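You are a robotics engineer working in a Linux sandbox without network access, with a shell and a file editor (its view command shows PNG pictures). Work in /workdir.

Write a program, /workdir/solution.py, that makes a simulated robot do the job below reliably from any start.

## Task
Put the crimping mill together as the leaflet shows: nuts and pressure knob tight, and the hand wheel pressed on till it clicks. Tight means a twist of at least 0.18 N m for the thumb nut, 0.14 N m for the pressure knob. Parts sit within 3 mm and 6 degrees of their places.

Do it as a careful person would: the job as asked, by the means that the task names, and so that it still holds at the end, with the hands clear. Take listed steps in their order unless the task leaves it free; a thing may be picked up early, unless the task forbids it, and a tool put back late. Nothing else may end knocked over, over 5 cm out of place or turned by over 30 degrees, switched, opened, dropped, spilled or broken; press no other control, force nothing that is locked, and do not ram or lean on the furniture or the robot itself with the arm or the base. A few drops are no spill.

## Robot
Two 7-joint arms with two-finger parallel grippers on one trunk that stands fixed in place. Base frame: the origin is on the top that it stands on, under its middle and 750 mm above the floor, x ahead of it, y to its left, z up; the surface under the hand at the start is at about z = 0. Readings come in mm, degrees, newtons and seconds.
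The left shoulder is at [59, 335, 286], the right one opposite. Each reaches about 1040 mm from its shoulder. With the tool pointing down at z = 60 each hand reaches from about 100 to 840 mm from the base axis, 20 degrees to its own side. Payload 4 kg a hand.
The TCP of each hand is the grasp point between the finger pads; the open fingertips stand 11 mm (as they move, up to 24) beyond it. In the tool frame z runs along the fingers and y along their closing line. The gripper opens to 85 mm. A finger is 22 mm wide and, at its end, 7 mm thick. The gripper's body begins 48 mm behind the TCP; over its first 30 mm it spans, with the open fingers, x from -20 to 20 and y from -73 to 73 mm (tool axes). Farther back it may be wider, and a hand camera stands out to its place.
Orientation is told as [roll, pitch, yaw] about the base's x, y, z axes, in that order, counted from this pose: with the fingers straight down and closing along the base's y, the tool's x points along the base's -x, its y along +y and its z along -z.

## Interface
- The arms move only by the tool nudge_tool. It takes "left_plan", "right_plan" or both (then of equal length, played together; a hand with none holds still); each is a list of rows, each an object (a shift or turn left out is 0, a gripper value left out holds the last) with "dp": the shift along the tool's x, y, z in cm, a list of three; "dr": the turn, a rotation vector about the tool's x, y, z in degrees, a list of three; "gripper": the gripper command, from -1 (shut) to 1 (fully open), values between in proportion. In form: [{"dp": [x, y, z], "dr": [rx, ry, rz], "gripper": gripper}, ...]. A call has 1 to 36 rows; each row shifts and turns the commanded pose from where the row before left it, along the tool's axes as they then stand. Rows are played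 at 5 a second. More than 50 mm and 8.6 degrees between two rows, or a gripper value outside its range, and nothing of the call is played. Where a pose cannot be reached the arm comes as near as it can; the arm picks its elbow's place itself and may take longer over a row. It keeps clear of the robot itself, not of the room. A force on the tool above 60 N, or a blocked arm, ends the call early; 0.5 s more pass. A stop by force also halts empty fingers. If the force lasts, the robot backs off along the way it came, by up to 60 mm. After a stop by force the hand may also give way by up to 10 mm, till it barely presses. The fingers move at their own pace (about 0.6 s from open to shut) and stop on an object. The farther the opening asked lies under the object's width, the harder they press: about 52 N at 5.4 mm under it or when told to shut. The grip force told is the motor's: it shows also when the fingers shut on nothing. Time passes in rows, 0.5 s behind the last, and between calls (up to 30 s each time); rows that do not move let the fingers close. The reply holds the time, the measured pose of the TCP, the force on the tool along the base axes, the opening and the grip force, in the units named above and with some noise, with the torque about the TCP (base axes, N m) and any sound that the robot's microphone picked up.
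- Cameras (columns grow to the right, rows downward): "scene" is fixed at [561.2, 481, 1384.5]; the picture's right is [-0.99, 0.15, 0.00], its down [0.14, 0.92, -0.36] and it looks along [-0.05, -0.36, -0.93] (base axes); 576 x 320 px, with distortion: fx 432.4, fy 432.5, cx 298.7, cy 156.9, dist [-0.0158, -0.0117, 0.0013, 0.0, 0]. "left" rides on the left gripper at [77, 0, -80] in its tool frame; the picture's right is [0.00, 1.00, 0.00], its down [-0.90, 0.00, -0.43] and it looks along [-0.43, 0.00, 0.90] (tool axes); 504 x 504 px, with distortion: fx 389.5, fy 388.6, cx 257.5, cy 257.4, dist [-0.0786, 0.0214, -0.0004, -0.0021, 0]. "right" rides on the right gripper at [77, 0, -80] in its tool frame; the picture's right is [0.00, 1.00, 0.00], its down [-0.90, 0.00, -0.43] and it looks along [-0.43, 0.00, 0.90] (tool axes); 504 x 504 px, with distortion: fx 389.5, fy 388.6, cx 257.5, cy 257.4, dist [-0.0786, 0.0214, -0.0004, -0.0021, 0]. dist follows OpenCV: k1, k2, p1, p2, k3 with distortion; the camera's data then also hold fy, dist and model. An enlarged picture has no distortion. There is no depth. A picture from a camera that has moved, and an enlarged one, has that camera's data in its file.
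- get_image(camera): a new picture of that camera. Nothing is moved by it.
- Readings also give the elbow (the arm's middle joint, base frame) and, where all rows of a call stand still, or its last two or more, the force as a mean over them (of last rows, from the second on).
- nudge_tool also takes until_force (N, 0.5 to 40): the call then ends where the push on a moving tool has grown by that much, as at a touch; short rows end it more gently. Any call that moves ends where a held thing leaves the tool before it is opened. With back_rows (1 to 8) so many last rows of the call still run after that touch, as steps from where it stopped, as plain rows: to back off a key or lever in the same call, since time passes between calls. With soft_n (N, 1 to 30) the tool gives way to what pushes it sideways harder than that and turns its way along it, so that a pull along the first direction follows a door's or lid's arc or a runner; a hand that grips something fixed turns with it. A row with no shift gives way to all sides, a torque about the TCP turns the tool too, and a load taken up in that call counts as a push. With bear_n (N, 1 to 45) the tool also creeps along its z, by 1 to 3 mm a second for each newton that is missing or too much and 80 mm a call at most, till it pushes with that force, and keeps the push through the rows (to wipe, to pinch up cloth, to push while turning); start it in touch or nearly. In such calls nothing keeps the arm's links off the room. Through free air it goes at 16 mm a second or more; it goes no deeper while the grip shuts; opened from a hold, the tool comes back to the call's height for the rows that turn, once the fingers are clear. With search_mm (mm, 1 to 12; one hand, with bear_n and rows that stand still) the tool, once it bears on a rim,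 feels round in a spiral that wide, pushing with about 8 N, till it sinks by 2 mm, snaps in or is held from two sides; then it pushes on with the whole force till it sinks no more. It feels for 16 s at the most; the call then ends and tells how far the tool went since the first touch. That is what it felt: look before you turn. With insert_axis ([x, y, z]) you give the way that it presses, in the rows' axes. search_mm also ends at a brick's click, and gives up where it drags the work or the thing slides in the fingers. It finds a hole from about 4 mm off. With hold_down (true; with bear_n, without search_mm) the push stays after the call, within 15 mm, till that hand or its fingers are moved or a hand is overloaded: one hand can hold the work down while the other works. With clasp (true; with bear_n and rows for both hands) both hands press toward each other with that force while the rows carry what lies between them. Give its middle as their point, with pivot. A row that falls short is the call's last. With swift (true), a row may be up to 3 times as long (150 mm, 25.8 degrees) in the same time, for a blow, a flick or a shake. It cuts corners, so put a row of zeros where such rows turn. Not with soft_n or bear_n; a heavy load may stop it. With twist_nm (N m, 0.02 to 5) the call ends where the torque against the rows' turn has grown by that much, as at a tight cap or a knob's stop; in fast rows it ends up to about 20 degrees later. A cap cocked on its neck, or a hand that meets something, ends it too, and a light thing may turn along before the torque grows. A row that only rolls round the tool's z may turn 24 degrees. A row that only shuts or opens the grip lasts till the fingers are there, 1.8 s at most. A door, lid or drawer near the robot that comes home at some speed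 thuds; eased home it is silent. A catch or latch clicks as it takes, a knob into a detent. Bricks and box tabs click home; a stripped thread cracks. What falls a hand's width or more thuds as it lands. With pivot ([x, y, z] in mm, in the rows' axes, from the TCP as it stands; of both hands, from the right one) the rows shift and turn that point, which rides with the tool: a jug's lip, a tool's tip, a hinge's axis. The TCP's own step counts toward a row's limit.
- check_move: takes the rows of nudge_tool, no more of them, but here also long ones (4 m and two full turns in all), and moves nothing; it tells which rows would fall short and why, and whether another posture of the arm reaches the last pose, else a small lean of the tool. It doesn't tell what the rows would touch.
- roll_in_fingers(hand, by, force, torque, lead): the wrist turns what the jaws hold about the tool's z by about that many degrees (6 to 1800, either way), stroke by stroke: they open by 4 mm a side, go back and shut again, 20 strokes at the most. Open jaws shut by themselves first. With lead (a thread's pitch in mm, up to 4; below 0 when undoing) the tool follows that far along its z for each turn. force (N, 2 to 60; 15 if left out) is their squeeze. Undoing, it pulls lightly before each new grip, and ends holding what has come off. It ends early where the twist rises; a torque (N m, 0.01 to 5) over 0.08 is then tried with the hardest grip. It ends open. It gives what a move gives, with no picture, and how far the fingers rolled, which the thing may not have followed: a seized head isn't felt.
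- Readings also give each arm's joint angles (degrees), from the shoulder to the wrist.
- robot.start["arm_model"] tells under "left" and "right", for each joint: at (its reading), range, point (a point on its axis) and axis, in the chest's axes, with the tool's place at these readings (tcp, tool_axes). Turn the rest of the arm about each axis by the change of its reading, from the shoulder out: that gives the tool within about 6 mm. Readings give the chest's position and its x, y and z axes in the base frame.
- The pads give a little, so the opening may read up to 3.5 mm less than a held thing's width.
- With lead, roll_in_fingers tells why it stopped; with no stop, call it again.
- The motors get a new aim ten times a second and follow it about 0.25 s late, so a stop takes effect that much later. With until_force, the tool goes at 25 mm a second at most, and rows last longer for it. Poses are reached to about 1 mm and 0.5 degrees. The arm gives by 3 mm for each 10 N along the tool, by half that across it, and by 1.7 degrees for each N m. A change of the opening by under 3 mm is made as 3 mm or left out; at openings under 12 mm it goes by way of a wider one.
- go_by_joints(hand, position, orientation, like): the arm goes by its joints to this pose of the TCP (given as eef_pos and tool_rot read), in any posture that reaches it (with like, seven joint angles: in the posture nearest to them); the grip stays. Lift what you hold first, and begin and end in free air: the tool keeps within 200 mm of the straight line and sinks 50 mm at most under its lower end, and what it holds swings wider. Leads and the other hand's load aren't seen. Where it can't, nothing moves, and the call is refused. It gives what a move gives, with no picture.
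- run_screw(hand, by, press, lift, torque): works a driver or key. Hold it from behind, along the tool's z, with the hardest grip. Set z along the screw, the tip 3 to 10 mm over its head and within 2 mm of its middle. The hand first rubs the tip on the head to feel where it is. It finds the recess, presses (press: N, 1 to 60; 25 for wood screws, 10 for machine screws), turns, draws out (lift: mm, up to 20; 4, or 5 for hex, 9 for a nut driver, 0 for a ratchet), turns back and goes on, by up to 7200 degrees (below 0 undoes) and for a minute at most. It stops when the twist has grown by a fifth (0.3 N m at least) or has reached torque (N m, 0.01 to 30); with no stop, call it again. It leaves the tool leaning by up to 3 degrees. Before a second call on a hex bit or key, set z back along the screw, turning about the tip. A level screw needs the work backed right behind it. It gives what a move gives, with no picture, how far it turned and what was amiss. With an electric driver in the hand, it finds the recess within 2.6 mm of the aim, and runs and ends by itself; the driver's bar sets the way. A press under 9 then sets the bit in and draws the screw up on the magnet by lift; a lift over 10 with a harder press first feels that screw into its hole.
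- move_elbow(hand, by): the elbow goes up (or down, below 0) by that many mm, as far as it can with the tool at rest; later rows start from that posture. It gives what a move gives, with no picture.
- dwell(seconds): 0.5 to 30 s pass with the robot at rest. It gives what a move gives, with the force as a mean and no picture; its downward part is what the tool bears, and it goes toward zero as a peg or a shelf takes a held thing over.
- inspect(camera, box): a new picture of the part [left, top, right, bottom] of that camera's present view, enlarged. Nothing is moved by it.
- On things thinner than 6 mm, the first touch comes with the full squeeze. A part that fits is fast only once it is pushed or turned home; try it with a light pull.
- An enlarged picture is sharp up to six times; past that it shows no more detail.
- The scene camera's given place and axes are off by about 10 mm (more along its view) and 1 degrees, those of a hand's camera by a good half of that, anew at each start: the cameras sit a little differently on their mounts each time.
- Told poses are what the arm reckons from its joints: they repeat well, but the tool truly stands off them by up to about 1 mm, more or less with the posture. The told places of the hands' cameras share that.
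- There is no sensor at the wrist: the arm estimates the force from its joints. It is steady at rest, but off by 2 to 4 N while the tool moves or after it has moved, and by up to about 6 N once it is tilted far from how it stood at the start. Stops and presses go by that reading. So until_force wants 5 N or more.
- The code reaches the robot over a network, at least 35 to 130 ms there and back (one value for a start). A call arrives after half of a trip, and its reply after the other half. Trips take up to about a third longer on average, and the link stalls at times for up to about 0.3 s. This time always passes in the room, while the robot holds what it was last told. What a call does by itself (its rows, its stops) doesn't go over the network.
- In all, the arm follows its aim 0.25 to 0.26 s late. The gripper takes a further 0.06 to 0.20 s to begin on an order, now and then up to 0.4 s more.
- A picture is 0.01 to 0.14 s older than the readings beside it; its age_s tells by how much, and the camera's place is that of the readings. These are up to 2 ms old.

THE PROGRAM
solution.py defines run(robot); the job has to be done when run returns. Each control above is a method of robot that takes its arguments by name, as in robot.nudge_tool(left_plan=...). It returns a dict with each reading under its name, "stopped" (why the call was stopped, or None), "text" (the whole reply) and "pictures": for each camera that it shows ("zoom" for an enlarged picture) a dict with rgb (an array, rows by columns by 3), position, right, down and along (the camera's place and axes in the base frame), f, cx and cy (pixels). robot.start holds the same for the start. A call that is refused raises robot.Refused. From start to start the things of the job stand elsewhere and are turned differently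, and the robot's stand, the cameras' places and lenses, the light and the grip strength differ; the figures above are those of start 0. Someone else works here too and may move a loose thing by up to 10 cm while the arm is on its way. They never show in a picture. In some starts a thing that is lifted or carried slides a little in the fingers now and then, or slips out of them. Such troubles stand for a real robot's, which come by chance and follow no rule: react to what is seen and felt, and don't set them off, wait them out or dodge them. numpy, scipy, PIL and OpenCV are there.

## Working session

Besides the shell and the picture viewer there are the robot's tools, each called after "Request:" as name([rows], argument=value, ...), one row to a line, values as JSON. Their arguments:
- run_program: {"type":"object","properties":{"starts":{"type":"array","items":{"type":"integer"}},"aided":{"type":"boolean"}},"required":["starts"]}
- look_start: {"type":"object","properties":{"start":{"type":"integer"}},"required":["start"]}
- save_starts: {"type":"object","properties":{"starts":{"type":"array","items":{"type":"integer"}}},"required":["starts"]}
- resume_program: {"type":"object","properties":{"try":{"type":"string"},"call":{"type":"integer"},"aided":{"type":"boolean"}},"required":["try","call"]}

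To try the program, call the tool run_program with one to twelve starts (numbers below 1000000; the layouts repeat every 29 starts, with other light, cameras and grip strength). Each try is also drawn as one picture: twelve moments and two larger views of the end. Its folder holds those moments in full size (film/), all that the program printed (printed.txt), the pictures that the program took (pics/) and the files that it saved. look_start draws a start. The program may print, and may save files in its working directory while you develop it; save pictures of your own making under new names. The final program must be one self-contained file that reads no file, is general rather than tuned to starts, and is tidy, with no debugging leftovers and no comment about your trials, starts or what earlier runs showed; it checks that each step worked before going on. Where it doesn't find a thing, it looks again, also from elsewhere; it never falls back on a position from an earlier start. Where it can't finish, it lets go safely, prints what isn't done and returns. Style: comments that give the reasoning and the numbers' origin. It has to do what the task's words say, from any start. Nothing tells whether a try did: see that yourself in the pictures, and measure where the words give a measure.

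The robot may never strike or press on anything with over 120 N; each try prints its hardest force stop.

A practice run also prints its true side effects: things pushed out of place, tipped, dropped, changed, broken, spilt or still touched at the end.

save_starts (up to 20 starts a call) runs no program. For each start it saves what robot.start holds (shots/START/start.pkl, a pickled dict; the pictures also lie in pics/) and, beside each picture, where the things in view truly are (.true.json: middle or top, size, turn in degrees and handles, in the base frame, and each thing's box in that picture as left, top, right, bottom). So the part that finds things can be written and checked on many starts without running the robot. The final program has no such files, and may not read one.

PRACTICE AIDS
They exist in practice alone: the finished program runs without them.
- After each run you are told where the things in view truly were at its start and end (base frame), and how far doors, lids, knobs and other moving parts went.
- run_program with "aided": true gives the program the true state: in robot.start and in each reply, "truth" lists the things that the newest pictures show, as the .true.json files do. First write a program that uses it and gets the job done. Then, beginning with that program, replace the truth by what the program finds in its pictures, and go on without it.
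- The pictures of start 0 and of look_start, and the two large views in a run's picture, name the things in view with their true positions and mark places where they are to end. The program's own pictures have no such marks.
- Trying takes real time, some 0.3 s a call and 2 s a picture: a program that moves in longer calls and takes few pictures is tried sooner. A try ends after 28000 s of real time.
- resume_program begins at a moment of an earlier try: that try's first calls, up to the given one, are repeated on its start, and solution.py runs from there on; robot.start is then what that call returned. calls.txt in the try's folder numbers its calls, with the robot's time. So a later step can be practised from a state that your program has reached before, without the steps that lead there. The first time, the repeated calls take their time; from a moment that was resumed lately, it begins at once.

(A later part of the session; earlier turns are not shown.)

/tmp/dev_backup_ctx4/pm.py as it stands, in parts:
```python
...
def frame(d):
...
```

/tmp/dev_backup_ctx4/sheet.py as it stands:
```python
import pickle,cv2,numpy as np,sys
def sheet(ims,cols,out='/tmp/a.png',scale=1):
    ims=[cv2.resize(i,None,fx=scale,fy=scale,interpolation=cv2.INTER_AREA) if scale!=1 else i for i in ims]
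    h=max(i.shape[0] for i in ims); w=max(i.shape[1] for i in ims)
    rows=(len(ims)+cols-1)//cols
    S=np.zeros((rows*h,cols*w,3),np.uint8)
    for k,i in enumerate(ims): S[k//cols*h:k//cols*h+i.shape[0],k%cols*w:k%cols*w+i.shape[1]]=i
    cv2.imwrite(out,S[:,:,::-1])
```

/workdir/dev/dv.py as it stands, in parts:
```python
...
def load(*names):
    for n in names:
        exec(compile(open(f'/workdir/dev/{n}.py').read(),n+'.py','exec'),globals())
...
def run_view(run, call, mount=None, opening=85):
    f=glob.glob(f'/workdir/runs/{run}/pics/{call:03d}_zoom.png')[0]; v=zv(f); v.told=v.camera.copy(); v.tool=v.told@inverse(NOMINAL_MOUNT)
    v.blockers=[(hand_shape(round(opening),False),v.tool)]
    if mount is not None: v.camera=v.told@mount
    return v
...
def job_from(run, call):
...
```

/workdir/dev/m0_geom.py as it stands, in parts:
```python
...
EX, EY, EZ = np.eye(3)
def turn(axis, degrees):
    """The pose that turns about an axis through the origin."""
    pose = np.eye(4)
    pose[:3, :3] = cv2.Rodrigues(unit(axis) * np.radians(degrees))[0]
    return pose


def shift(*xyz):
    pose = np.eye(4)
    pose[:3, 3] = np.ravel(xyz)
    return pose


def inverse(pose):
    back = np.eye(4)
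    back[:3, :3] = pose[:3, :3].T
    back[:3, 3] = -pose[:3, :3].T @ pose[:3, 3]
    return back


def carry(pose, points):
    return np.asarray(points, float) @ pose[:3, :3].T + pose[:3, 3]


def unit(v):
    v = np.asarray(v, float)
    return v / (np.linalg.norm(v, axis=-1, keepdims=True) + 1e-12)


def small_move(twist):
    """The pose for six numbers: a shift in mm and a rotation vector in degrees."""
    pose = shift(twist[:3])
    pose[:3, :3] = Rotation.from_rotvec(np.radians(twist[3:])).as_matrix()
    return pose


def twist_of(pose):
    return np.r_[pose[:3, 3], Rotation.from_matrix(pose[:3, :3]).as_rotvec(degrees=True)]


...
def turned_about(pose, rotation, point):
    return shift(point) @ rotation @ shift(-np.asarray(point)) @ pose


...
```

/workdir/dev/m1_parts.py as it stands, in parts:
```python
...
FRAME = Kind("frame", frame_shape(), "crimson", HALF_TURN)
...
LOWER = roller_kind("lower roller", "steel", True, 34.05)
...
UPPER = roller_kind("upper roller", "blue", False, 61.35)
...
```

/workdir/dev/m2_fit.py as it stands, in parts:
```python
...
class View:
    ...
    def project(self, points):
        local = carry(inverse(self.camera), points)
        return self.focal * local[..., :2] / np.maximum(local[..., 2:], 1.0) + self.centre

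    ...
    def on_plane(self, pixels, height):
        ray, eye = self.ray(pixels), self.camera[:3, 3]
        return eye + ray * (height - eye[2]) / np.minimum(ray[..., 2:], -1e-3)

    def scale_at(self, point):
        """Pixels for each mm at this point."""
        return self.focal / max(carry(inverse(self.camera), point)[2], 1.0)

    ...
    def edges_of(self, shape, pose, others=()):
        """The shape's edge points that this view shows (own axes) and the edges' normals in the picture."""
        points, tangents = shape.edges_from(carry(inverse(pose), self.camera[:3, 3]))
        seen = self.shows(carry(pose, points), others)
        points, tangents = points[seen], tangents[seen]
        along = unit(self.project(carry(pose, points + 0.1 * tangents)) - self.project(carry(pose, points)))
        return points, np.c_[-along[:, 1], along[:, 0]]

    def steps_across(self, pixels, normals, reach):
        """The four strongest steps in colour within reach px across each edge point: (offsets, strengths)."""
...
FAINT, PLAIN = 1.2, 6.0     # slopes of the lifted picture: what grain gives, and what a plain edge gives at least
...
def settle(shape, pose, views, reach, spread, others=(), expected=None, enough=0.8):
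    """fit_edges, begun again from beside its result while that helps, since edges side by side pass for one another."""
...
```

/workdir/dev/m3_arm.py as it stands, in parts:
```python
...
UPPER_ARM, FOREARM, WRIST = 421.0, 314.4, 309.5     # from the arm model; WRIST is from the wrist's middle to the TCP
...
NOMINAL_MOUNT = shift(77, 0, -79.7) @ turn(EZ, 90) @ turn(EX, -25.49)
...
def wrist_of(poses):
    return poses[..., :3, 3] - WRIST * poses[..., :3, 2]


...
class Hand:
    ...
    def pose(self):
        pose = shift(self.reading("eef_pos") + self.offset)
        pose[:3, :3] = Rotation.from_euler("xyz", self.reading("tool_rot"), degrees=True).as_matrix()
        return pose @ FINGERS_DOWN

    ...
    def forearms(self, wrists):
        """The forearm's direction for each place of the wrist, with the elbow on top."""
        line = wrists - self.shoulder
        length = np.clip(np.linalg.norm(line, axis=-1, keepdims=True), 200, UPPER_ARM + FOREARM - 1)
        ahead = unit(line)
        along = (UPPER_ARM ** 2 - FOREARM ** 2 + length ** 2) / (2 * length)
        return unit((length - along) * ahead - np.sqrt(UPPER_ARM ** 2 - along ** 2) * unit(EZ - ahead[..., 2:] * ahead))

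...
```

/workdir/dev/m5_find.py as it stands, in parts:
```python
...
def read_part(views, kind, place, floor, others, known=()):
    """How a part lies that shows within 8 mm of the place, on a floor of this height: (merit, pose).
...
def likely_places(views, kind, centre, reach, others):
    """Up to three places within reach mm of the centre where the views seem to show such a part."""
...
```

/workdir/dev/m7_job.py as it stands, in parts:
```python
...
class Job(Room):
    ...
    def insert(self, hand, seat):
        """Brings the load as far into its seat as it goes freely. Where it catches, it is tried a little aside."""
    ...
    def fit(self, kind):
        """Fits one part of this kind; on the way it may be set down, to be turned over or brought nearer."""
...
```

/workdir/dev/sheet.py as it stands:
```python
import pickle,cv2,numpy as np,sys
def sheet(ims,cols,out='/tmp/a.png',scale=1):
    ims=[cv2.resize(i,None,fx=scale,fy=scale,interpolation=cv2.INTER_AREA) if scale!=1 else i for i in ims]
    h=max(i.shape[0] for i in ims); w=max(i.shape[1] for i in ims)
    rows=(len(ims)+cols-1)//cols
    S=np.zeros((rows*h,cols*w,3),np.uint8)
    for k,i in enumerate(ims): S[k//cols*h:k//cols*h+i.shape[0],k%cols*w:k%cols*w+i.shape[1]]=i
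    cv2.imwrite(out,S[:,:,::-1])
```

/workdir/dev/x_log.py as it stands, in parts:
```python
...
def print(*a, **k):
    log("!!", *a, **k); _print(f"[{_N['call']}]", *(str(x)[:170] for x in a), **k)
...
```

```bash
cd /workdir/dev; export OMP_NUM_THREADS=1; mkdir -p /tmp/dev_backup_ctx7; cp *.py /tmp/dev_backup_ctx7/
cat > /tmp/b1.py <<'E'
import sys; sys.path.insert(0,'/workdir/dev')
from dv import *
P={2:([15,17,20,22],[47,49,52,54,57,59],[67,70,72,75,77,80]),3:([15,17,20,22],[33,36,38,41,43,46],[54,56,59,61,64,66]),4:([17,19,22,24],[49,51,54,56,59,61],[68,70,73,75,78,80])}
P[3]=([15,17,20,22],[36,38,41,43,46,48],[54,56,59,61,64,66])
def sagged(pose,sh,a,b=0):
    return turned_about(pose,turn(EZ,b)@turn(np.cross(EZ,pose[:3,3]-sh),a),sh)
for s,(far,r,l) in P.items():
    run=f'027_start{s}'; job=job_from(run,None)
    tr=[t for t in json.load(open(f'/workdir/shots/{s}/pics/000_scene.true.json'))['things'] if 'frame' in t['name']][0]
    print(s,tr['centre'],tr['yaw'])
    for hand,pics in ((job.hands[1],far),(job.hands[1],r),(job.hands[1],far+r),(job.hands[0],l)):
        views=[run_view(run,n,hand.mount) for n in pics]
        known=job.frame.pose
        fits=[settle(FRAME.shape,known,[v],5,(10,10,10,2,2,3)) for v in views]
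        good=[(v,f) for v,f in zip(views,fits) if f.support>.5]
        weights = [np.linalg.cholesky(np.linalg.inv(np.linalg.inv(fit.information) + np.diag([0.09] * 3 + [0.01] * 3))).T for _, fit in good]
        sights=[(v.tool,inverse(v.camera)@f.pose) for v,f in good]
        for mode in (0,1):
            def misses(x):
                mount=NOMINAL_MOUNT@small_move(x[:6])
                fr=known@small_move(x[6:12]) if mode==0 else shift(x[6],x[7],-known[2,3])@known@turn(EZ,x[11])
                each=[w@twist_of(inverse(fr)@sagged(t,hand.shoulder,x[12]*mode)@mount@seen) for w,(t,seen) in zip(weights,sights)]
                return np.concatenate([*each,x[:6]/(6,6,6,.6,.6,.6),[x[12]/.3],x[8:11]*mode])
            res=least_squares(misses,np.r_[twist_of(hand.mount),np.zeros(7)],loss='soft_l1',f_scale=2); x=res.x
            fr=known@small_move(x[6:12]) if mode==0 else shift(x[6],x[7],-known[2,3])@known@turn(EZ,x[11])
            print('  ',hand.side,len(good),mode,x[:6],'frame',fr[:3,3],'sag %.2f cost %.0f'%(x[12],res.cost))
E
python3 /tmp/b1.py
```

```text
2 [477.0, -14.0, 55.0] 20.0
   right 4 0 [ 1.2  -0.84  7.2   0.1  -0.61 -0.06] frame [477.81 -13.22  -0.22] sag 0.00 cost 6
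   right 4 1 [ 0.7  -1.04  6.92  0.06 -0.54 -0.14] frame [477.77 -13.33   0.  ] sag 0.01 cost 8
   right 6 0 [ 1.03 -1.34  7.62  0.05 -0.57 -0.13] frame [478.41 -13.62  -0.84] sag 0.00 cost 6
   right 6 1 [ 1.08 -1.44  7.2  -0.01 -0.58 -0.16] frame [478.49 -13.56   0.  ] sag -0.03 cost 11
   right 10 0 [ 0.94 -1.14  7.38  0.06 -0.56 -0.16] frame [478.18 -13.49  -0.53] sag 0.00 cost 18
   right 10 1 [ 0.88 -1.21  7.02  0.02 -0.55 -0.17] frame [478.16 -13.53   0.  ] sag -0.01 cost 23
   left 6 0 [ 1.57  1.85  7.74 -0.34 -0.1   0.72] frame [476.68 -14.09  -0.54] sag 0.00 cost 4
   left 6 1 [ 1.49  1.85  7.62 -0.35 -0.09  0.69] frame [476.82 -14.2    0.  ] sag -0.04 cost 4
3 [544.0, -120.0, 55.0] -112.0
   right 4 0 [-1.08  2.2  -6.36 -0.49  0.09  0.37] frame [ 543.94 -118.85    0.02] sag 0.00 cost 2
   right 4 1 [-1.21  2.12 -6.27 -0.5   0.11  0.35] frame [ 544.   -118.83    0.  ] sag -0.01 cost 2
   right 6 0 [-1.37  2.21 -6.14 -0.5   0.14  0.32] frame [ 544.11 -118.84   -0.16] sag 0.00 cost 2
   right 6 1 [-1.36  2.2  -6.1  -0.5   0.14  0.32] frame [ 544.21 -118.79    0.  ] sag -0.02 cost 2
   right 10 0 [-1.28  2.24 -6.19 -0.49  0.12  0.34] frame [ 544.05 -118.83   -0.11] sag 0.00 cost 3
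   right 10 1 [-1.3   2.21 -6.16 -0.49  0.12  0.33] frame [ 544.13 -118.8     0.  ] sag -0.02 cost 3
   left 6 0 [-3.5   0.19  1.28 -0.02 -0.17 -0.56] frame [ 542.72 -118.91    0.  ] sag 0.00 cost 3
   left 6 1 [-3.62  0.01  1.8  -0.01 -0.14 -0.61] frame [ 543.04 -119.21    0.  ] sag -0.05 cost 5
4 [434.0, -94.0, 55.0] 136.0
   right 4 0 [ 1.96 -0.9   6.45  0.11 -0.09 -0.69] frame [437.52 -95.77  -3.61] sag 0.00 cost 16
   right 4 1 [ 1.92 -0.29  3.66  0.04 -0.08 -0.75] frame [437.22 -96.25   0.  ] sag -0.07 cost 28
   right 6 0 [ 0.98 -0.8   5.51  0.06  0.15 -1.07] frame [438.59 -97.2   -1.73] sag 0.00 cost 48
   right 6 1 [ 2.17 -0.06  4.46  0.1  -0.07 -1.09] frame [438.43 -97.12   0.  ] sag -0.00 cost 73
   right 10 0 [ 0.86 -0.94  5.28  0.06  0.12 -1.08] frame [438.17 -96.78  -2.06] sag 0.00 cost 89
   right 10 1 [ 1.65 -0.44  3.99  0.05 -0.03 -1.03] frame [437.95 -96.66   0.  ] sag -0.03 cost 118
   left 6 0 [ 3.73 -1.25 -0.14 -0.17  0.41  0.26] frame [435.2  -94.79  -0.25] sag 0.00 cost 3
   left 6 1 [ 3.43 -1.22 -0.47 -0.19  0.46  0.18] frame [435.1  -94.67   0.  ] sag 0.01 cost 6
```

```bash
cd /workdir/dev; export OMP_NUM_THREADS=1
cat > /tmp/b2.py <<'E'
import sys; sys.path.insert(0,'/workdir/dev')
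from dv import *
run='027_start4'; job=job_from(run,None); hand=job.hands[1]
pics=[17,19,22,24,49,51,54,56,59,61]
views=[run_view(run,n,hand.mount) for n in pics]
known=job.frame.pose
fits=[settle(FRAME.shape,known,[v],5,(10,10,10,2,2,3)) for v in views]
weights = [np.linalg.cholesky(np.linalg.inv(np.linalg.inv(fit.information) + np.diag([0.09] * 3 + [0.01] * 3))).T for fit in fits]
sights=[(v.tool,inverse(v.camera)@f.pose) for v,f in zip(views,fits)]
true=shift(434.3,-94.3,0)@turn(EZ,136.19)
def axes(t):
    w=wrist_of(t); fo=hand.forearms(w); el=w-FOREARM*fo; sh=hand.shoulder; up=unit(el-sh)
    h=unit(np.cross(EZ,w-sh)); z=t[:3,2]; h6=unit(np.cross(fo,z))
    return [(EZ,sh),(h,sh),(up,sh),(h,el),(fo,w),(h6,w),(z,w)]
def joints(t,d):
    for (a,p),x in list(zip(axes(t),d))[::-1]: t=turned_about(t,turn(a,x),p)
    return t
models={'none':(0,lambda t,d:t),'shift':(3,lambda t,d:shift(d*10)@t),'rigid':(6,lambda t,d:small_move(d*(10,10,10,1,1,1))@t),'joints':(7,joints),'joints+shift':(10,lambda t,d:shift(d[7:]*10)@joints(t,d[:7])),
 'shift+turn':(6,lambda t,d:turned_about(shift(d[:3]*10)@t,small_move(np.r_[0,0,0,d[3:]]),t[:3,3]))}
for name,(n,fn) in models.items():
    def misses(x):
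        mount=NOMINAL_MOUNT@small_move(x[:6])
        each=[w@twist_of(inverse(true)@fn(t,x[6:])@mount@seen) for w,(t,seen) in zip(weights,sights)]
        return np.concatenate([*each,x[:6]/(6,6,6,.6,.6,.6),x[6:]/.4])
    res=least_squares(misses,np.r_[twist_of(hand.mount),np.zeros(n)],loss='soft_l1',f_scale=2)
    print(name,'cost %.0f'%res.cost,res.x)
E
python3 /tmp/b2.py; grep -E "^      #(6|7|9|11|13|14) " ../runs/027_start4/log.txt | cut -c1-420
```

```text
none cost 15097 [ -16.41  239.24  111.52   -2.37   72.83 -165.7 ]
shift cost 13837 [  44.36  210.19   10.09   11.88   61.12 -170.02   -1.04    0.65   -7.62]
rigid cost 1509 [  0.85  -0.94   5.26   0.06   0.12  -1.1   87.24 -19.11   0.39  -0.36   0.11 179.99]
joints cost 14060 [-154.38   13.9   -22.61    5.95   22.02  -52.63   -4.5    -2.42    8.59    8.45   -3.26   -8.21 -118.55]
joints+shift cost 1562 [  1.86  -0.31   4.36   0.09  -0.06  -0.63 179.7   -0.     0.59   0.19  -0.07  -0.04  -0.21  74.97  46.98   0.2 ]
shift+turn cost 13520 [ -53.54  214.41   15.89    2.31   55.42 -147.75   -0.1     1.9    -7.03   -7.75    1.3    23.29]
      #6 t=26.7 real=5.6 go_by_ r n=0 {'position': [420.1, -595.0, 365.8], 'orientation': [0, 0, np.float64(143.999999999856)], 'like': [-36, 20, 0, 85, 0, 75, 0]} p=[419.6, -595.0, 366.2] r=[0.1, 0.0, 144.0] F=[2.8, 2.1, 1.2] M=[-0.05, 0.47, -0.06] w=85.2 g=0.1 
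      #7 t=27.6 real=0.8 move_e r n=0 {'by': 300} p=[419.6, -594.9, 366.5] r=[0.1, 0.0, 144.0] F=[2.8, 2.1, 1.1] M=[-0.06, 0.47, -0.06] w=85.2 g=0.0 ['right hand out of reach, approached as far as the arm can: row 1']
      #9 t=33.0 real=3.7 nudge_ r n=20  p=[401.2, -36.0, 310.8] r=[2.7, 30.1, 140.6] F=[0.7, -1.7, -1.1] M=[0.07, -0.04, -0.03] w=85.2 g=0.2 
      #11 t=38.6 real=3.8 nudge_ r n=18  p=[345.3, -106.5, 341.1] r=[18.3, 24.3, -96.2] F=[0.3, 0.5, -2.2] M=[0.07, 0.08, 0.03] w=85.2 g=0.0 
      #13 t=41.0 real=1.7 nudge_ r n=8  p=[368.2, 50.3, 309.4] r=[8.8, -12.4, -81.0] F=[0.0, -1.7, -0.7] M=[0.23, -0.03, 0.32] w=85.2 g=0.0 
```

```bash
cd /workdir/dev; export OMP_NUM_THREADS=1
sed -i 's/turn(EZ,136.19)/turn(EZ,136.19-180)/' /tmp/b2.py; python3 /tmp/b2.py
```

```text
none cost 300 [-0.22 -1.5   2.84  0.03  0.   -1.11]
shift cost 102 [ 1.48 -1.02  5.25  0.05  0.02 -1.12 -0.38  0.24  0.2 ]
rigid cost 90 [ 0.89 -0.93  5.26  0.06  0.11 -1.08 -0.39  0.23  0.39  0.07  0.23  0.02]
joints cost 72 [ 2.08 -0.13  3.53  0.07 -0.09 -0.48 -0.09 -0.14  0.62  0.19 -0.04  0.05 -0.15]
joints+shift cost 66 [ 1.97 -0.36  4.43  0.09 -0.07 -0.58 -0.2   0.    0.57  0.18 -0.06 -0.04 -0.19 -0.1   0.1   0.2 ]
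shift+turn cost 89 [ 0.83 -0.83  5.25  0.07  0.15 -1.14 -0.29  0.24  0.21  0.05  0.23 -0.06]
```

```bash
cd /workdir/runs/027_start4; grep -n "^==" log.txt | cut -c1-80 | tr '\n' ';'; echo; awk '/== pressure bar/,/== yoke/' log.txt | sed -E 's/ real=[0-9.]+//; s/ M=\[[^]]*\]//' | cut -c1-175 | head -90
```

```text
77:== feed table at call 92 t 197.2 real 303 cpu 103;102:== delivery table at call 115 t 231.9 real 342 cpu 105;127:== paper guide at call 138 t 259.4 real 375 cpu 106;173:== paper guide at call 191 t 324.9 real 457 cpu 118;205:== paper guide at call 238 t 389.1 real 529 cpu 129;240:== low bearing at call 272 t 430.4 real 581 cpu 133;278:== low bearing at call 323 t 495.2 real 667 cpu 146;322:== lower roller at call 387 t 576.5 real 776 cpu 159;398:== lower roller at call 516 t 755.5 real 1001 cpu 221;498:== middle bearing at call 673 t 973.0 real 1288 cpu 294;539:== middle bearing at call 723 t 1048.0 real 1392 cpu 316;585:== upper roller at call 783 t 1138.7 real 1524 cpu 345;663:== top bearing at call 936 t 1326.3 real 1764 cpu 384;704:== top bearing at call 990 t 1412.6 real 1894 cpu 415;740:== pressure bar at call 1025 t 1465.9 real 1972 cpu 426;831:== pressure bar at call 1115 t 1573.5 real 2188 cpu 432;909:== yoke at call 1191 t 1652.4 real 2355 cpu 437;931:== thumb nut at call 1211 t 1675.8 real 2391 cpu 439;969:== thumb nut at call 1247 t 1908.2 real 2910 cpu 445;1017:== pressure knob at call 1294 t 2152.0 real 3485 cpu 452;1029:== pressure knob at call 1304 t 2167.1 real 3499 cpu 453;1041:== pressure knob at call 1314 t 2180.8 real 3512 cpu 454;1053:== pressure knob at call 1324 t 2194.4 real 3527 cpu 455;1065:== pressure knob at call 1334 t 2208.0 real 3540 cpu 456;1077:== pressure knob at call 1344 t 2221.7 real 3553 cpu 457;1089:== pressure knob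 at call 1354 t 2235.2 real 3566 cpu 458;
== pressure bar at call 1025 t 1465.9 real 1972 cpu 426
      #1026 t=1470.2 nudge_ r n=13  p=[298.0, 63.8, 91.0] r=[-0.7, -0.1, -48.8] F=[2.1, 2.0, 0.1] w=84.8 g=0.0 
      #1028 t=1471.6 nudge_ r n=3  p=[258.7, 109.0, 81.0] r=[-0.9, 0.1, -49.0] F=[1.7, 0.4, 0.0] w=84.8 g=0.1 
   read pressure bar merit 0.79 at [258.1 107.2  17.7] tilt 0 moved [-0.71  1.49 -0.14 -0.87  0.49  0.13]
   plan pressure bar  right cost 0.0 drop 0.0 tilt 0 lean 0 hold 1.00
      #1030 t=1473.7 nudge_ r n=1  p=[258.5, 109.1, 80.9] r=[-0.9, 0.1, -48.9] F=[1.4, 0.7, -0.1] w=28.4 g=0.2 
      #1031 t=1474.8 nudge_ r n=2  p=[257.5, 107.3, 75.8] r=[0.0, -0.5, -48.5] F=[1.2, 1.3, 0.3] w=28.4 g=0.1 
      #1032 t=1477.2 nudge_ r n=9 {'until_force': 8} p=[257.4, 107.1, 35.8] r=[0.0, -0.5, -48.5] F=[1.7, 1.2, -0.2] w=28.4 g=0.0 
      #1033 t=1478.2 nudge_ r n=1  p=[257.4, 107.2, 36.3] r=[0.0, -0.5, -48.8] F=[2.8, 0.3, 0.6] w=19.6 g=41.3 
      #1034 t=1480.3 nudge_ r n=7  p=[257.4, 107.4, 76.1] r=[0.0, -0.5, -48.8] F=[0.8, 1.2, -3.0] w=19.6 g=40.9 
      #1035 t=1486.8 nudge_ r n=29  p=[432.7, -95.7, 119.3] r=[0.0, -0.3, 136.5] F=[1.3, -1.0, -0.8] w=19.6 g=40.8 
   load True firm 0.80 n 374 slid 0.82 moved [ 0.13 -0.18  0.84  0.12  0.38 -0.34]
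   frame True sup 0.92 n 476 moved [ 0.44  0.83  0.34  0.08  0.03 -0.06]
      #1038 t=1488.3 nudge_ r n=2  p=[433.2, -96.1, 114.1] r=[0.0, -0.3, 136.0] F=[1.1, -1.2, -0.3] w=19.6 g=40.7 
   load True firm 0.83 n 374 slid 0.85 moved [-0.19  0.05  0.1   0.07 -0.01 -0.09]
   frame True sup 0.91 n 515 moved [-0.1   0.08  0.06 -0.04  0.02 -0.01]
      #1041 t=1490.7 nudge_ r n=6 {'until_force': 8} p=[434.8, -96.0, 102.4] r=[0.3, -0.6, 135.6] F=[1.9, -0.6, 4.6] w=19.6 g=40.5 
      #1042 t=1491.9 nudge_ r n=3 {'until_force': 10} p=[434.9, -95.6, 102.3] r=[0.3, -0.6, 135.8] F=[1.8, -2.2, 10.7] w=19.6 g=41.0 
      #1043 t=1493.1 nudge_ r n=3 {'until_force': 14} p=[434.8, -95.5, 102.3] r=[0.2, -0.6, 135.8] F=[2.4, -3.1, 16.4] w=19.6 g=40.8 
      #1044 t=1494.3 nudge_ r n=3 {'until_force': 18} p=[434.7, -95.3, 102.3] r=[0.0, -0.4, 135.8] F=[2.0, -2.9, 21.9] w=19.6 g=40.8 
      #1045 t=1495.9 nudge_ r n=5  p=[433.8, -95.7, 108.1] r=[0.4, -0.7, 135.7] F=[7.3, 1.1, -6.2] w=19.6 g=41.2 
      #1046 t=1497.5 nudge_ r n=4  p=[431.3, -94.9, 120.9] r=[0.2, -1.0, 136.0] F=[1.9, 1.3, -1.4] w=19.6 g=40.9 
   load True firm 0.79 n 374 slid 0.73 moved [ 0.2  -0.13 -0.03 -0.24 -0.22  0.11]
   frame True sup 0.92 n 467 moved [ 0.26 -0.31 -0.1   0.02 -0.05  0.03]
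      #1049 t=1499.0 nudge_ r n=2  p=[434.1, -95.5, 114.2] r=[0.1, -0.2, 135.9] F=[1.1, 1.2, -0.9] w=19.6 g=41.3 
   load True firm 0.84 n 374 slid 0.86 moved [ 0.01  0.16 -0.15  0.24  0.12 -0.11]
   frame True sup 0.91 n 539 moved [-0.2   0.1  -0.01 -0.03  0.07 -0.01]
      #1052 t=1501.4 nudge_ r n=6 {'until_force': 8} p=[434.5, -96.2, 102.6] r=[0.2, -0.3, 135.9] F=[0.4, 0.3, 4.2] w=19.6 g=40.0 
      #1053 t=1502.6 nudge_ r n=3 {'until_force': 10} p=[434.7, -96.0, 102.5] r=[0.3, -0.3, 135.9] F=[-0.4, -2.6, 12.6] w=19.6 g=40.8 
      #1054 t=1503.8 nudge_ r n=3 {'until_force': 14} p=[434.7, -95.9, 102.4] r=[0.3, -0.3, 135.9] F=[-0.4, -4.5, 18.8] w=19.6 g=40.1 
      #1055 t=1505.0 nudge_ r n=3 {'until_force': 18} p=[434.8, -95.9, 102.3] r=[0.3, -0.5, 135.9] F=[-0.6, -6.3, 25.1] w=19.6 g=40.0 
      #1056 t=1506.6 nudge_ r n=5  p=[433.6, -95.8, 106.6] r=[0.4, -1.1, 135.6] F=[5.1, -2.5, -5.3] w=19.6 g=40.9 
      #1057 t=1508.1 nudge_ r n=4  p=[432.0, -92.7, 122.3] r=[0.2, -0.8, 135.8] F=[1.0, -0.1, -1.0] w=19.6 g=40.7 
      #1058 t=1509.7 move_e r n=0 {'by': 300} p=[432.1, -91.9, 121.9] r=[0.2, -0.7, 135.7] F=[1.3, 0.2, -2.6] w=19.6 g=41.0 ['right hand out of reach, approached as far as the
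      #1059 t=1511.2 nudge_ r n=4  p=[434.3, -96.2, 120.8] r=[0.3, -0.4, 136.2] F=[2.2, 0.6, -2.3] w=19.6 g=41.1 
   load True firm 0.81 n 374 slid 0.82 moved [ 0.09 -0.09  0.1  -0.13 -0.4  -0.01]
   frame True sup 0.88 n 496 moved [ 0.8   0.28  0.06  0.05 -0.1  -0.03]
      #1062 t=1512.8 nudge_ r n=2  p=[434.7, -95.8, 115.8] r=[0.2, 0.1, 135.7] F=[2.9, 1.2, -1.0] w=19.6 g=41.1 
   load True firm 0.85 n 374 slid 0.86 moved [ 0.01  0.14 -0.06  0.03  0.07 -0.06]
   frame True sup 0.89 n 528 moved [ 0.12  0.09  0.29  0.   -0.02 -0.  ]
      #1065 t=1515.1 nudge_ r n=6 {'until_force': 8} p=[434.5, -95.1, 102.6] r=[0.3, 0.0, 135.7] F=[2.1, -0.6, 4.5] w=19.6 g=40.5 
      #1066 t=1516.3 nudge_ r n=3 {'until_force': 10} p=[434.3, -95.2, 102.6] r=[-0.1, 0.0, 135.7] F=[2.3, -2.2, 11.0] w=19.6 g=40.7 
      #1067 t=1517.5 nudge_ r n=3 {'until_force': 14} p=[434.3, -95.2, 102.6] r=[-0.1, 0.0, 135.7] F=[1.4, -2.9, 15.1] w=19.6 g=40.8 
      #1068 t=1518.7 nudge_ r n=3 {'until_force': 18} p=[434.4, -95.0, 102.5] r=[0.0, 0.0, 135.6] F=[0.7, -4.5, 20.9] w=19.6 g=40.8 
      #1069 t=1520.3 nudge_ r n=5  p=[434.6, -95.5, 110.0] r=[0.6, -0.4, 135.9] F=[4.3, -1.3, -4.2] w=19.6 g=40.7 
      #1070 t=1521.8 nudge_ r n=4  p=[433.4, -94.7, 122.2] r=[0.2, -0.1, 135.8] F=[0.4, -0.2, -0.9] w=19.6 g=40.7 
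   load True firm 0.80 n 374 slid 0.84 moved [ 0.06 -0.17  0.09 -0.04 -0.09  0.12]
   frame True sup 0.91 n 466 moved [ 0.16  0.22  0.06  0.04 -0.04 -0.03]
      #1073 t=1523.3 nudge_ r n=2  p=[435.1, -95.5, 114.7] r=[-0.4, -0.2, 135.7] F=[1.0, 0.0, -2.0] w=19.6 g=40.9 
   load True firm 0.79 n 374 slid 0.81 moved [-0.04  0.11  0.02  0.04 -0.05 -0.11]
   frame True sup 0.88 n 530 moved [-0.08 -0.24  0.05 -0.04  0.05  0.05]
      #1076 t=1525.6 nudge_ r n=6 {'until_force': 8} p=[435.4, -95.9, 102.7] r=[0.1, -0.1, 135.8] F=[-0.3, 2.2, 0.3] w=19.6 g=41.0 ["stopped in row 6 (right hand): the force o
      #1077 t=1526.8 nudge_ r n=3 {'until_force': 10} p=[435.6, -95.7, 102.4] r=[0.1, 0.0, 135.7] F=[-2.2, 0.6, 7.8] w=19.6 g=40.3 
      #1078 t=1528.0 nudge_ r n=3 {'until_force': 14} p=[435.6, -95.8, 102.4] r=[0.0, 0.0, 135.7] F=[-2.2, 1.2, 11.6] w=19.6 g=41.0 
      #1079 t=1529.3 nudge_ r n=3 {'until_force': 18} p=[435.6, -95.7, 102.3] r=[0.1, 0.0, 135.7] F=[-2.4, 1.2, 16.7] w=19.6 g=40.7 
      #1080 t=1530.9 nudge_ r n=5  p=[433.4, -96.9, 112.7] r=[0.4, 0.1, 135.6] F=[1.8, 1.4, -2.7] w=19.6 g=41.0 
      #1081 t=1532.4 nudge_ r n=4  p=[434.5, -95.6, 121.4] r=[0.2, 0.2, 136.2] F=[1.5, 2.4, -1.7] w=19.6 g=41.0 
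   load True firm 0.80 n 374 slid 0.80 moved [ 0.03  0.01 -0.02  0.07  0.01  0.01]
   frame True sup 0.91 n 496 moved [-0.4   0.13 -0.11  0.02  0.01 -0.02]
      #1084 t=1533.8 nudge_ r n=2  p=[435.1, -95.9, 114.8] r=[0.2, 0.2, 136.2] F=[1.9, 2.2, -1.1] w=19.6 g=41.1 
   load True firm 0.86 n 374 slid 0.86 moved [-0.1   0.07 -0.32  0.03  0.3   0.02]
   frame True sup 0.89 n 534 moved [ 0.19 -0.11  0.24  0.01  0.02  0.01]
      #1087 t=1536.2 nudge_ r n=6 {'until_force': 8} p=[434.7, -96.2, 102.5] r=[0.2, 0.0, 135.8] F=[1.2, 1.8, 5.2] w=19.6 g=40.4 
      #1088 t=1537.4 nudge_ r n=3 {'until_force': 10} p=[434.7, -96.2, 102.5] r=[0.0, 0.0, 135.8] F=[1.1, 1.0, 11.4] w=19.6 g=40.5 
      #1089 t=1538.6 nudge_ r n=3 {'until_force': 14} p=[434.7, -96.2, 102.4] r=[0.0, 0.0, 135.8] F=[-0.8, -0.4, 19.6] w=19.6 g=40.6 
      #1090 t=1539.8 nudge_ r n=3 {'until_force': 18} p=[434.8, -96.2, 102.2] r=[-0.2, -0.4, 135.7] F=[-0.4, -1.2, 25.0] w=19.6 g=40.6 
      #1091 t=1541.4 nudge_ r n=5  p=[434.2, -95.8, 106.9] r=[0.6, -0.8, 135.6] F=[5.0, 3.0, -5.3] w=19.6 g=41.1 
      #1092 t=1542.9 nudge_ r n=4  p=[432.9, -95.6, 121.7] r=[0.3, -0.6, 135.7] F=[0.7, -1.3, -0.8] w=19.6 g=40.7 
   load True firm 0.82 n 375 slid 0.84 moved [-0.01 -0.26  0.14 -0.29  0.06  0.04]
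   frame True sup 0.91 n 478 moved [ 0.07 -0.14 -0.12 -0.02 -0.04  0.01]
      #1095 t=1544.3 nudge_ r n=2  p=[434.9, -95.2, 114.1] r=[0.2, -0.1, 136.2] F=[2.0, -0.8, -0.6] w=19.6 g=41.3 
   load True firm 0.80 n 375 slid 0.81 moved [ 0.04  0.12  0.16  0.05 -0.15 -0.11]
   frame True sup 0.88 n 540 moved [ 0.18  0.04  0.02  0.    0.   -0.02]
      #1098 t=1546.8 nudge_ r n=6 {'until_force': 8} p=[435.5, -95.8, 102.8] r=[0.2, 0.0, 135.6] F=[0.8, -0.4, -0.3] w=19.6 g=41.8 ["stopped in row 6 (right hand): the force o
      #1099 t=1548.0 nudge_ r n=3 {'until_force': 10} p=[435.6, -95.8, 102.6] r=[0.2, -0.2, 135.6] F=[-0.2, -3.6, 6.9] w=19.6 g=40.8 
      #1100 t=1549.2 nudge_ r n=3 {'until_force': 14} p=[435.5, -95.8, 102.5] r=[0.0, -0.2, 135.6] F=[-0.9, -6.9, 13.5] w=19.6 g=41.1 
      #1101 t=1550.5 nudge_ r n=3 {'until_force': 18} p=[435.5, -95.8, 102.5] r=[-0.1, -0.2, 135.6] F=[-2.5, -8.1, 19.9] w=19.6 g=40.7 
      #1102 t=1552.1 nudge_ r n=5  p=[434.6, -95.0, 110.2] r=[0.1, -0.1, 135.6] F=[3.2, -3.0, -5.4] w=19.6 g=41.2 
!! Trying again: the pressure bar stops 3.1 mm short of its seat.
      #1103 t=1552.9 nudge_ l n=1  p=[418.9, 596.4, 365.0] r=[0.2, 0.0, -143.9] F=[-0.4, 0.1, 1.1] w=85.2 g=0.0 
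      #1104 t=1559.4 nudge_ r n=29  p=[256.0, 109.8, 63.7] r=[0.2, -0.4, -49.2] F=[0.0, -0.3, -1.6] w=19.6 g=40.2 
      #1105 t=1561.7 move_e r n=0 {'by': 300} p=[256.0, 109.8, 64.2] r=[0.4, -0.5, -48.9] F=[0.3, 0.7, -2.4] w=19.6 g=40.8 ['right hand out of reach, approached as far as the 
      #1106 t=1562.7 nudge_ r n=2  p=[258.0, 107.5, 61.3] r=[-0.2, -0.1, -49.4] F=[0.6, 1.3, -1.8] w=19.6 g=40.6 
   load True firm 0.75 n 376 slid 0.84 moved [-0.26  0.09  4.72  0.07 -1.08  0.1 ]
      #1109 t=1565.5 nudge_ r n=8 {'until_force': 6} p=[257.4, 107.4, 39.4] r=[0.1, 0.8, -49.3] F=[0.1, 1.2, 0.7] w=19.6 g=40.8 
      #1110 t=1566.7 nudge_ r n=1  p=[257.4, 107.5, 39.5] r=[0.1, 0.8, -49.3] F=[0.1, 1.0, 2.2] w=22.8 g=0.0 
      #1111 t=1568.1 nudge_ r n=4  p=[258.4, 107.8, 69.9] r=[0.1, 0.8, -49.3] F=[1.7, 0.8, -2.0] w=22.8 g=0.1 
      #1112 t=1569.3 nudge_ r n=1  p=[257.8, 106.7, 69.8] r=[0.0, 0.8, -49.3] F=[1.2, 0.9, -2.1] w=85.2 g=0.1 
      #1113 t=1570.1 nudge_ r n=1  p=[257.8, 106.8, 69.8] r=[0.0, 0.8, -49.3] F=[1.2, 0.9, -2.1] w=85.2 g=0.1 
      #1114 t=1573.5 nudge_ r n=13  p=[417.7, -157.1, 308.0] r=[5.7, 29.6, -78.7] F=[2.5, 3.4, -0.7] w=85.2 g=0.1 
```

```bash
cd /workdir/runs; ls 027_start*/s*roller* | tr '\n' ' '; python3 - <<'E'
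import cv2,glob,numpy as np
fs=[sorted(glob.glob('/workdir/runs/027_start3/s*examlowerroller.jpg'))[0],sorted(glob.glob('/workdir/runs/027_start4/s*examupperroller.jpg'))[0]]
cv2.imwrite('/tmp/o.png',np.vstack([cv2.imread(f) for f in fs])); print(fs)
E
```

```text
027_start2/s0512_examlowerroller.jpg 027_start2/s0529_seatlowerroller.jpg 027_start2/s0582_examupperroller.jpg 027_start2/s0598_seatupperroller.jpg 027_start3/s0216_examlowerroller.jpg 027_start3/s0233_seatlowerroller.jpg 027_start3/s0283_examupperroller.jpg 027_start3/s0299_seatupperroller.jpg 027_start4/s0650_examlowerroller.jpg 027_start4/s0673_seatlowerroller.jpg 027_start4/s0920_examupperroller.jpg 027_start4/s0936_seatupperroller.jpg ['/workdir/runs/027_start3/s0216_examlowerroller.jpg', '/workdir/runs/027_start4/s0920_examupperroller.jpg']
```

View /tmp/o.png

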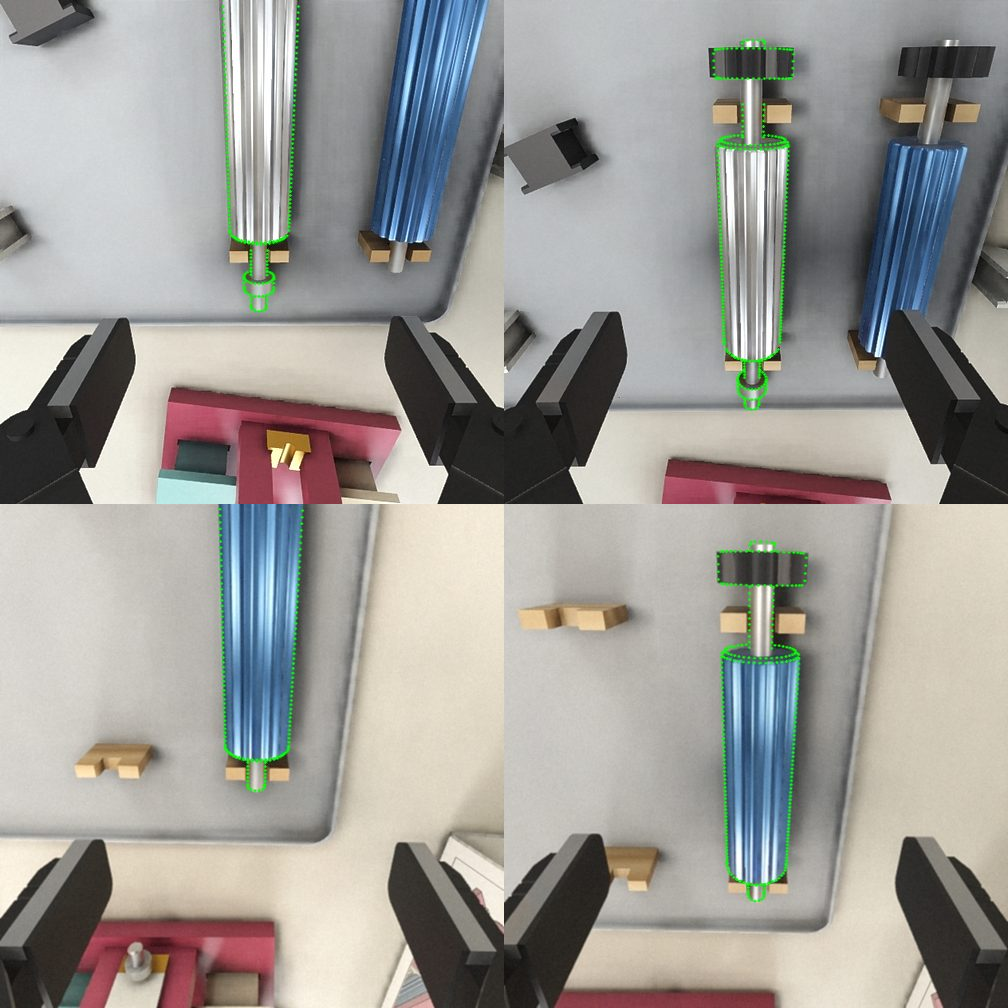

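```bash
cd /workdir/dev; export OMP_NUM_THREADS=1
cat >> dv.py <<'E'
def pics_before(run, call):
    """numbers of the zoom pictures, in the order taken, with my call numbers"""
    zs=sorted(int(f.split('/')[-1].split('_')[0]) for f in glob.glob(f'/workdir/runs/{run}/pics/*_zoom.png'))
    calls=[int(l.split()[0]) for l in open(f'/workdir/runs/{run}/calls.txt') if 'inspect' in l]
    return dict(zip(calls,zs))
def graded(view,shape,pose,others=(),scale=2,crop=None):
    pts,n=view.edges_of(shape,pose,others); px=view.project(carry(pose,pts)); pl,st=view.steps_across(px,n,3)
    al=max(1.2,.2*view.scale_at(pose[:3,3])); ag=(np.sqrt(np.clip((st-FAINT)/(PLAIN-FAINT),0,1))*(np.abs(pl)<al)).max(1)
    im=cv2.resize(view.rgb,None,fx=scale,fy=scale,interpolation=cv2.INTER_CUBIC)
    for u,a in zip(px,ag):
        u=(u+.5)*scale-.5; cv2.circle(im,(int(u[0]*16),int(u[1]*16)),20,(0,255,0) if a>.5 else (255,0,0),-1,cv2.LINE_AA,4)
    return im
E
cat > /tmp/c1.py <<'E'
import sys; sys.path.insert(0,'/workdir/dev')
from dv import *
ims=[]
for run,call,kind in (('027_start3',216,LOWER),('027_start4',920,UPPER)):
    m=pics_before(run,0); cs=[c for c in m if c<=call][-2:]; 
    sts=sorted(int(f.split('_')[-1][:-4]) for f in glob.glob(f'/workdir/runs/{run}/state_*.pkl')); job=job_from(run,[s for s in sts if s>call][0])
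    best=[]
    for h in job.hands:
        views=[run_view(run,m[c],h.mount) for c in cs]
        c=views[1].on_plane(views[1].size/2*(1,.8),25)
        pl=likely_places(views[::-1],kind,c,60,[])[0]
        best.append((*read_part(views,kind,pl,5,[]),views))
    s,pose,views=max(best,key=lambda e:e[0]); print(cs,s,pose[:3,3])
    ims.append(graded(views[1],kind.shape,pose,scale=2.5)[60:1080,470:790])
    c2=[c for c in m if c>call][1]
    ims.append(cv2.resize(run_view(run,m[c2]).rgb,None,fx=2,fy=2)[:1020,340:660])
ims=[np.pad(i,((0,1020-i.shape[0]),(0,0),(0,0))) for i in ims]
cv2.imwrite('/tmp/o.png',np.hstack(ims)[:,:,::-1])
E
python3 /tmp/c1.py; awk '/== lower roller/,/== middle/' ../runs/027_start3/log.txt | grep -v '^      #' | cut -c1-200;  awk '/== upper roller/,/== top/' ../runs/027_start3/log.txt | grep -v '^      #' | cut -c1-200
```

```text
[214, 216] 0.4129884053363291 [ 493.73 -372.54   18.52]
[918, 920] 0.7592682533378675 [ 572.84 -328.97   19.64]
== lower roller at call 212 t 375.9 real 531 cpu 136
   read lower roller merit 0.70 at [ 496.1 -371.3   21.4] tilt 4 moved [-0.38 -0.26  0.18 -3.46 -0.96 -0.48]
   plan lower roller  right cost 0.5 drop 10.0 tilt 4 lean 0 hold 1.00
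   load True firm 0.57 n 539 slid 0.63 moved [-0.7   0.24 -1.51 -0.    0.92 -0.11]
   frame True sup 0.90 n 500 moved [ 0.21 -0.33  0.03 -0.06 -0.    0.06]
   load True firm 0.61 n 542 slid 0.62 moved [-0.04 -0.09 -0.22 -0.    0.14 -0.09]
   frame True sup 0.89 n 513 moved [-0.04  0.38 -0.12 -0.01 -0.03  0.05]
   inserted [ 0.74 -0.35  9.86 -0.08  0.15  0.  ]
   frame True sup 0.84 n 816 moved [-0.14  0.01  0.14 -0.    0.04 -0.08]
   seat lower roller off [ 0.28 -0.54 -0.43  0.    0.2  -0.12] [(0.79, 606, 33.5), (0.52, 606, 35.3), (0.59, 614, 37.2), (0.47, 678, 40.5), (0.35, 622, 45.3), (0.36, 624, 47.0), (0.32, 616, 52.0), (0.
== middle bearing at call 233 t 407.2 real 569 cpu 140
== upper roller at call 279 t 465.7 real 657 cpu 150
   read upper roller merit 0.77 at [ 428.6 -368.8   23.7] tilt 0 moved [ 0.15 -0.65 -0.29 -0.01  0.41  0.09]
   plan upper roller  right cost 0.2 drop 0.0 tilt 0 lean 0 hold 1.00
   load True firm 0.56 n 494 slid 0.55 moved [-0.28  0.06 -0.53 -0.    0.54 -0.04]
   frame True sup 0.92 n 497 moved [-0.2  -0.01 -0.02 -0.09  0.09  0.13]
   load True firm 0.58 n 500 slid 0.58 moved [-0.11 -0.01 -0.21  0.    0.35  0.02]
   frame True sup 0.91 n 506 moved [ 0.16 -0.3  -0.12 -0.01 -0.01 -0.01]
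   inserted [-0.05  0.97  0.97 -0.05 -0.03 -0.06]
   frame True sup 0.86 n 664 moved [-0.05  0.25  0.28  0.02 -0.02 -0.04]
   seat upper roller off [-0.14  0.72  0.44 -0.    0.63 -0.08] [(0.7, 510, 61.6), (0.67, 482, 62.3), (0.53, 520, 65.9), (0.42, 524, 68.6), (0.39, 522, 71.2), (0.29, 530, 76.8), (0.23, 534, 81.5), (0.2
== top bearing at call 299 t 494.7 real 693 cpu 153
```

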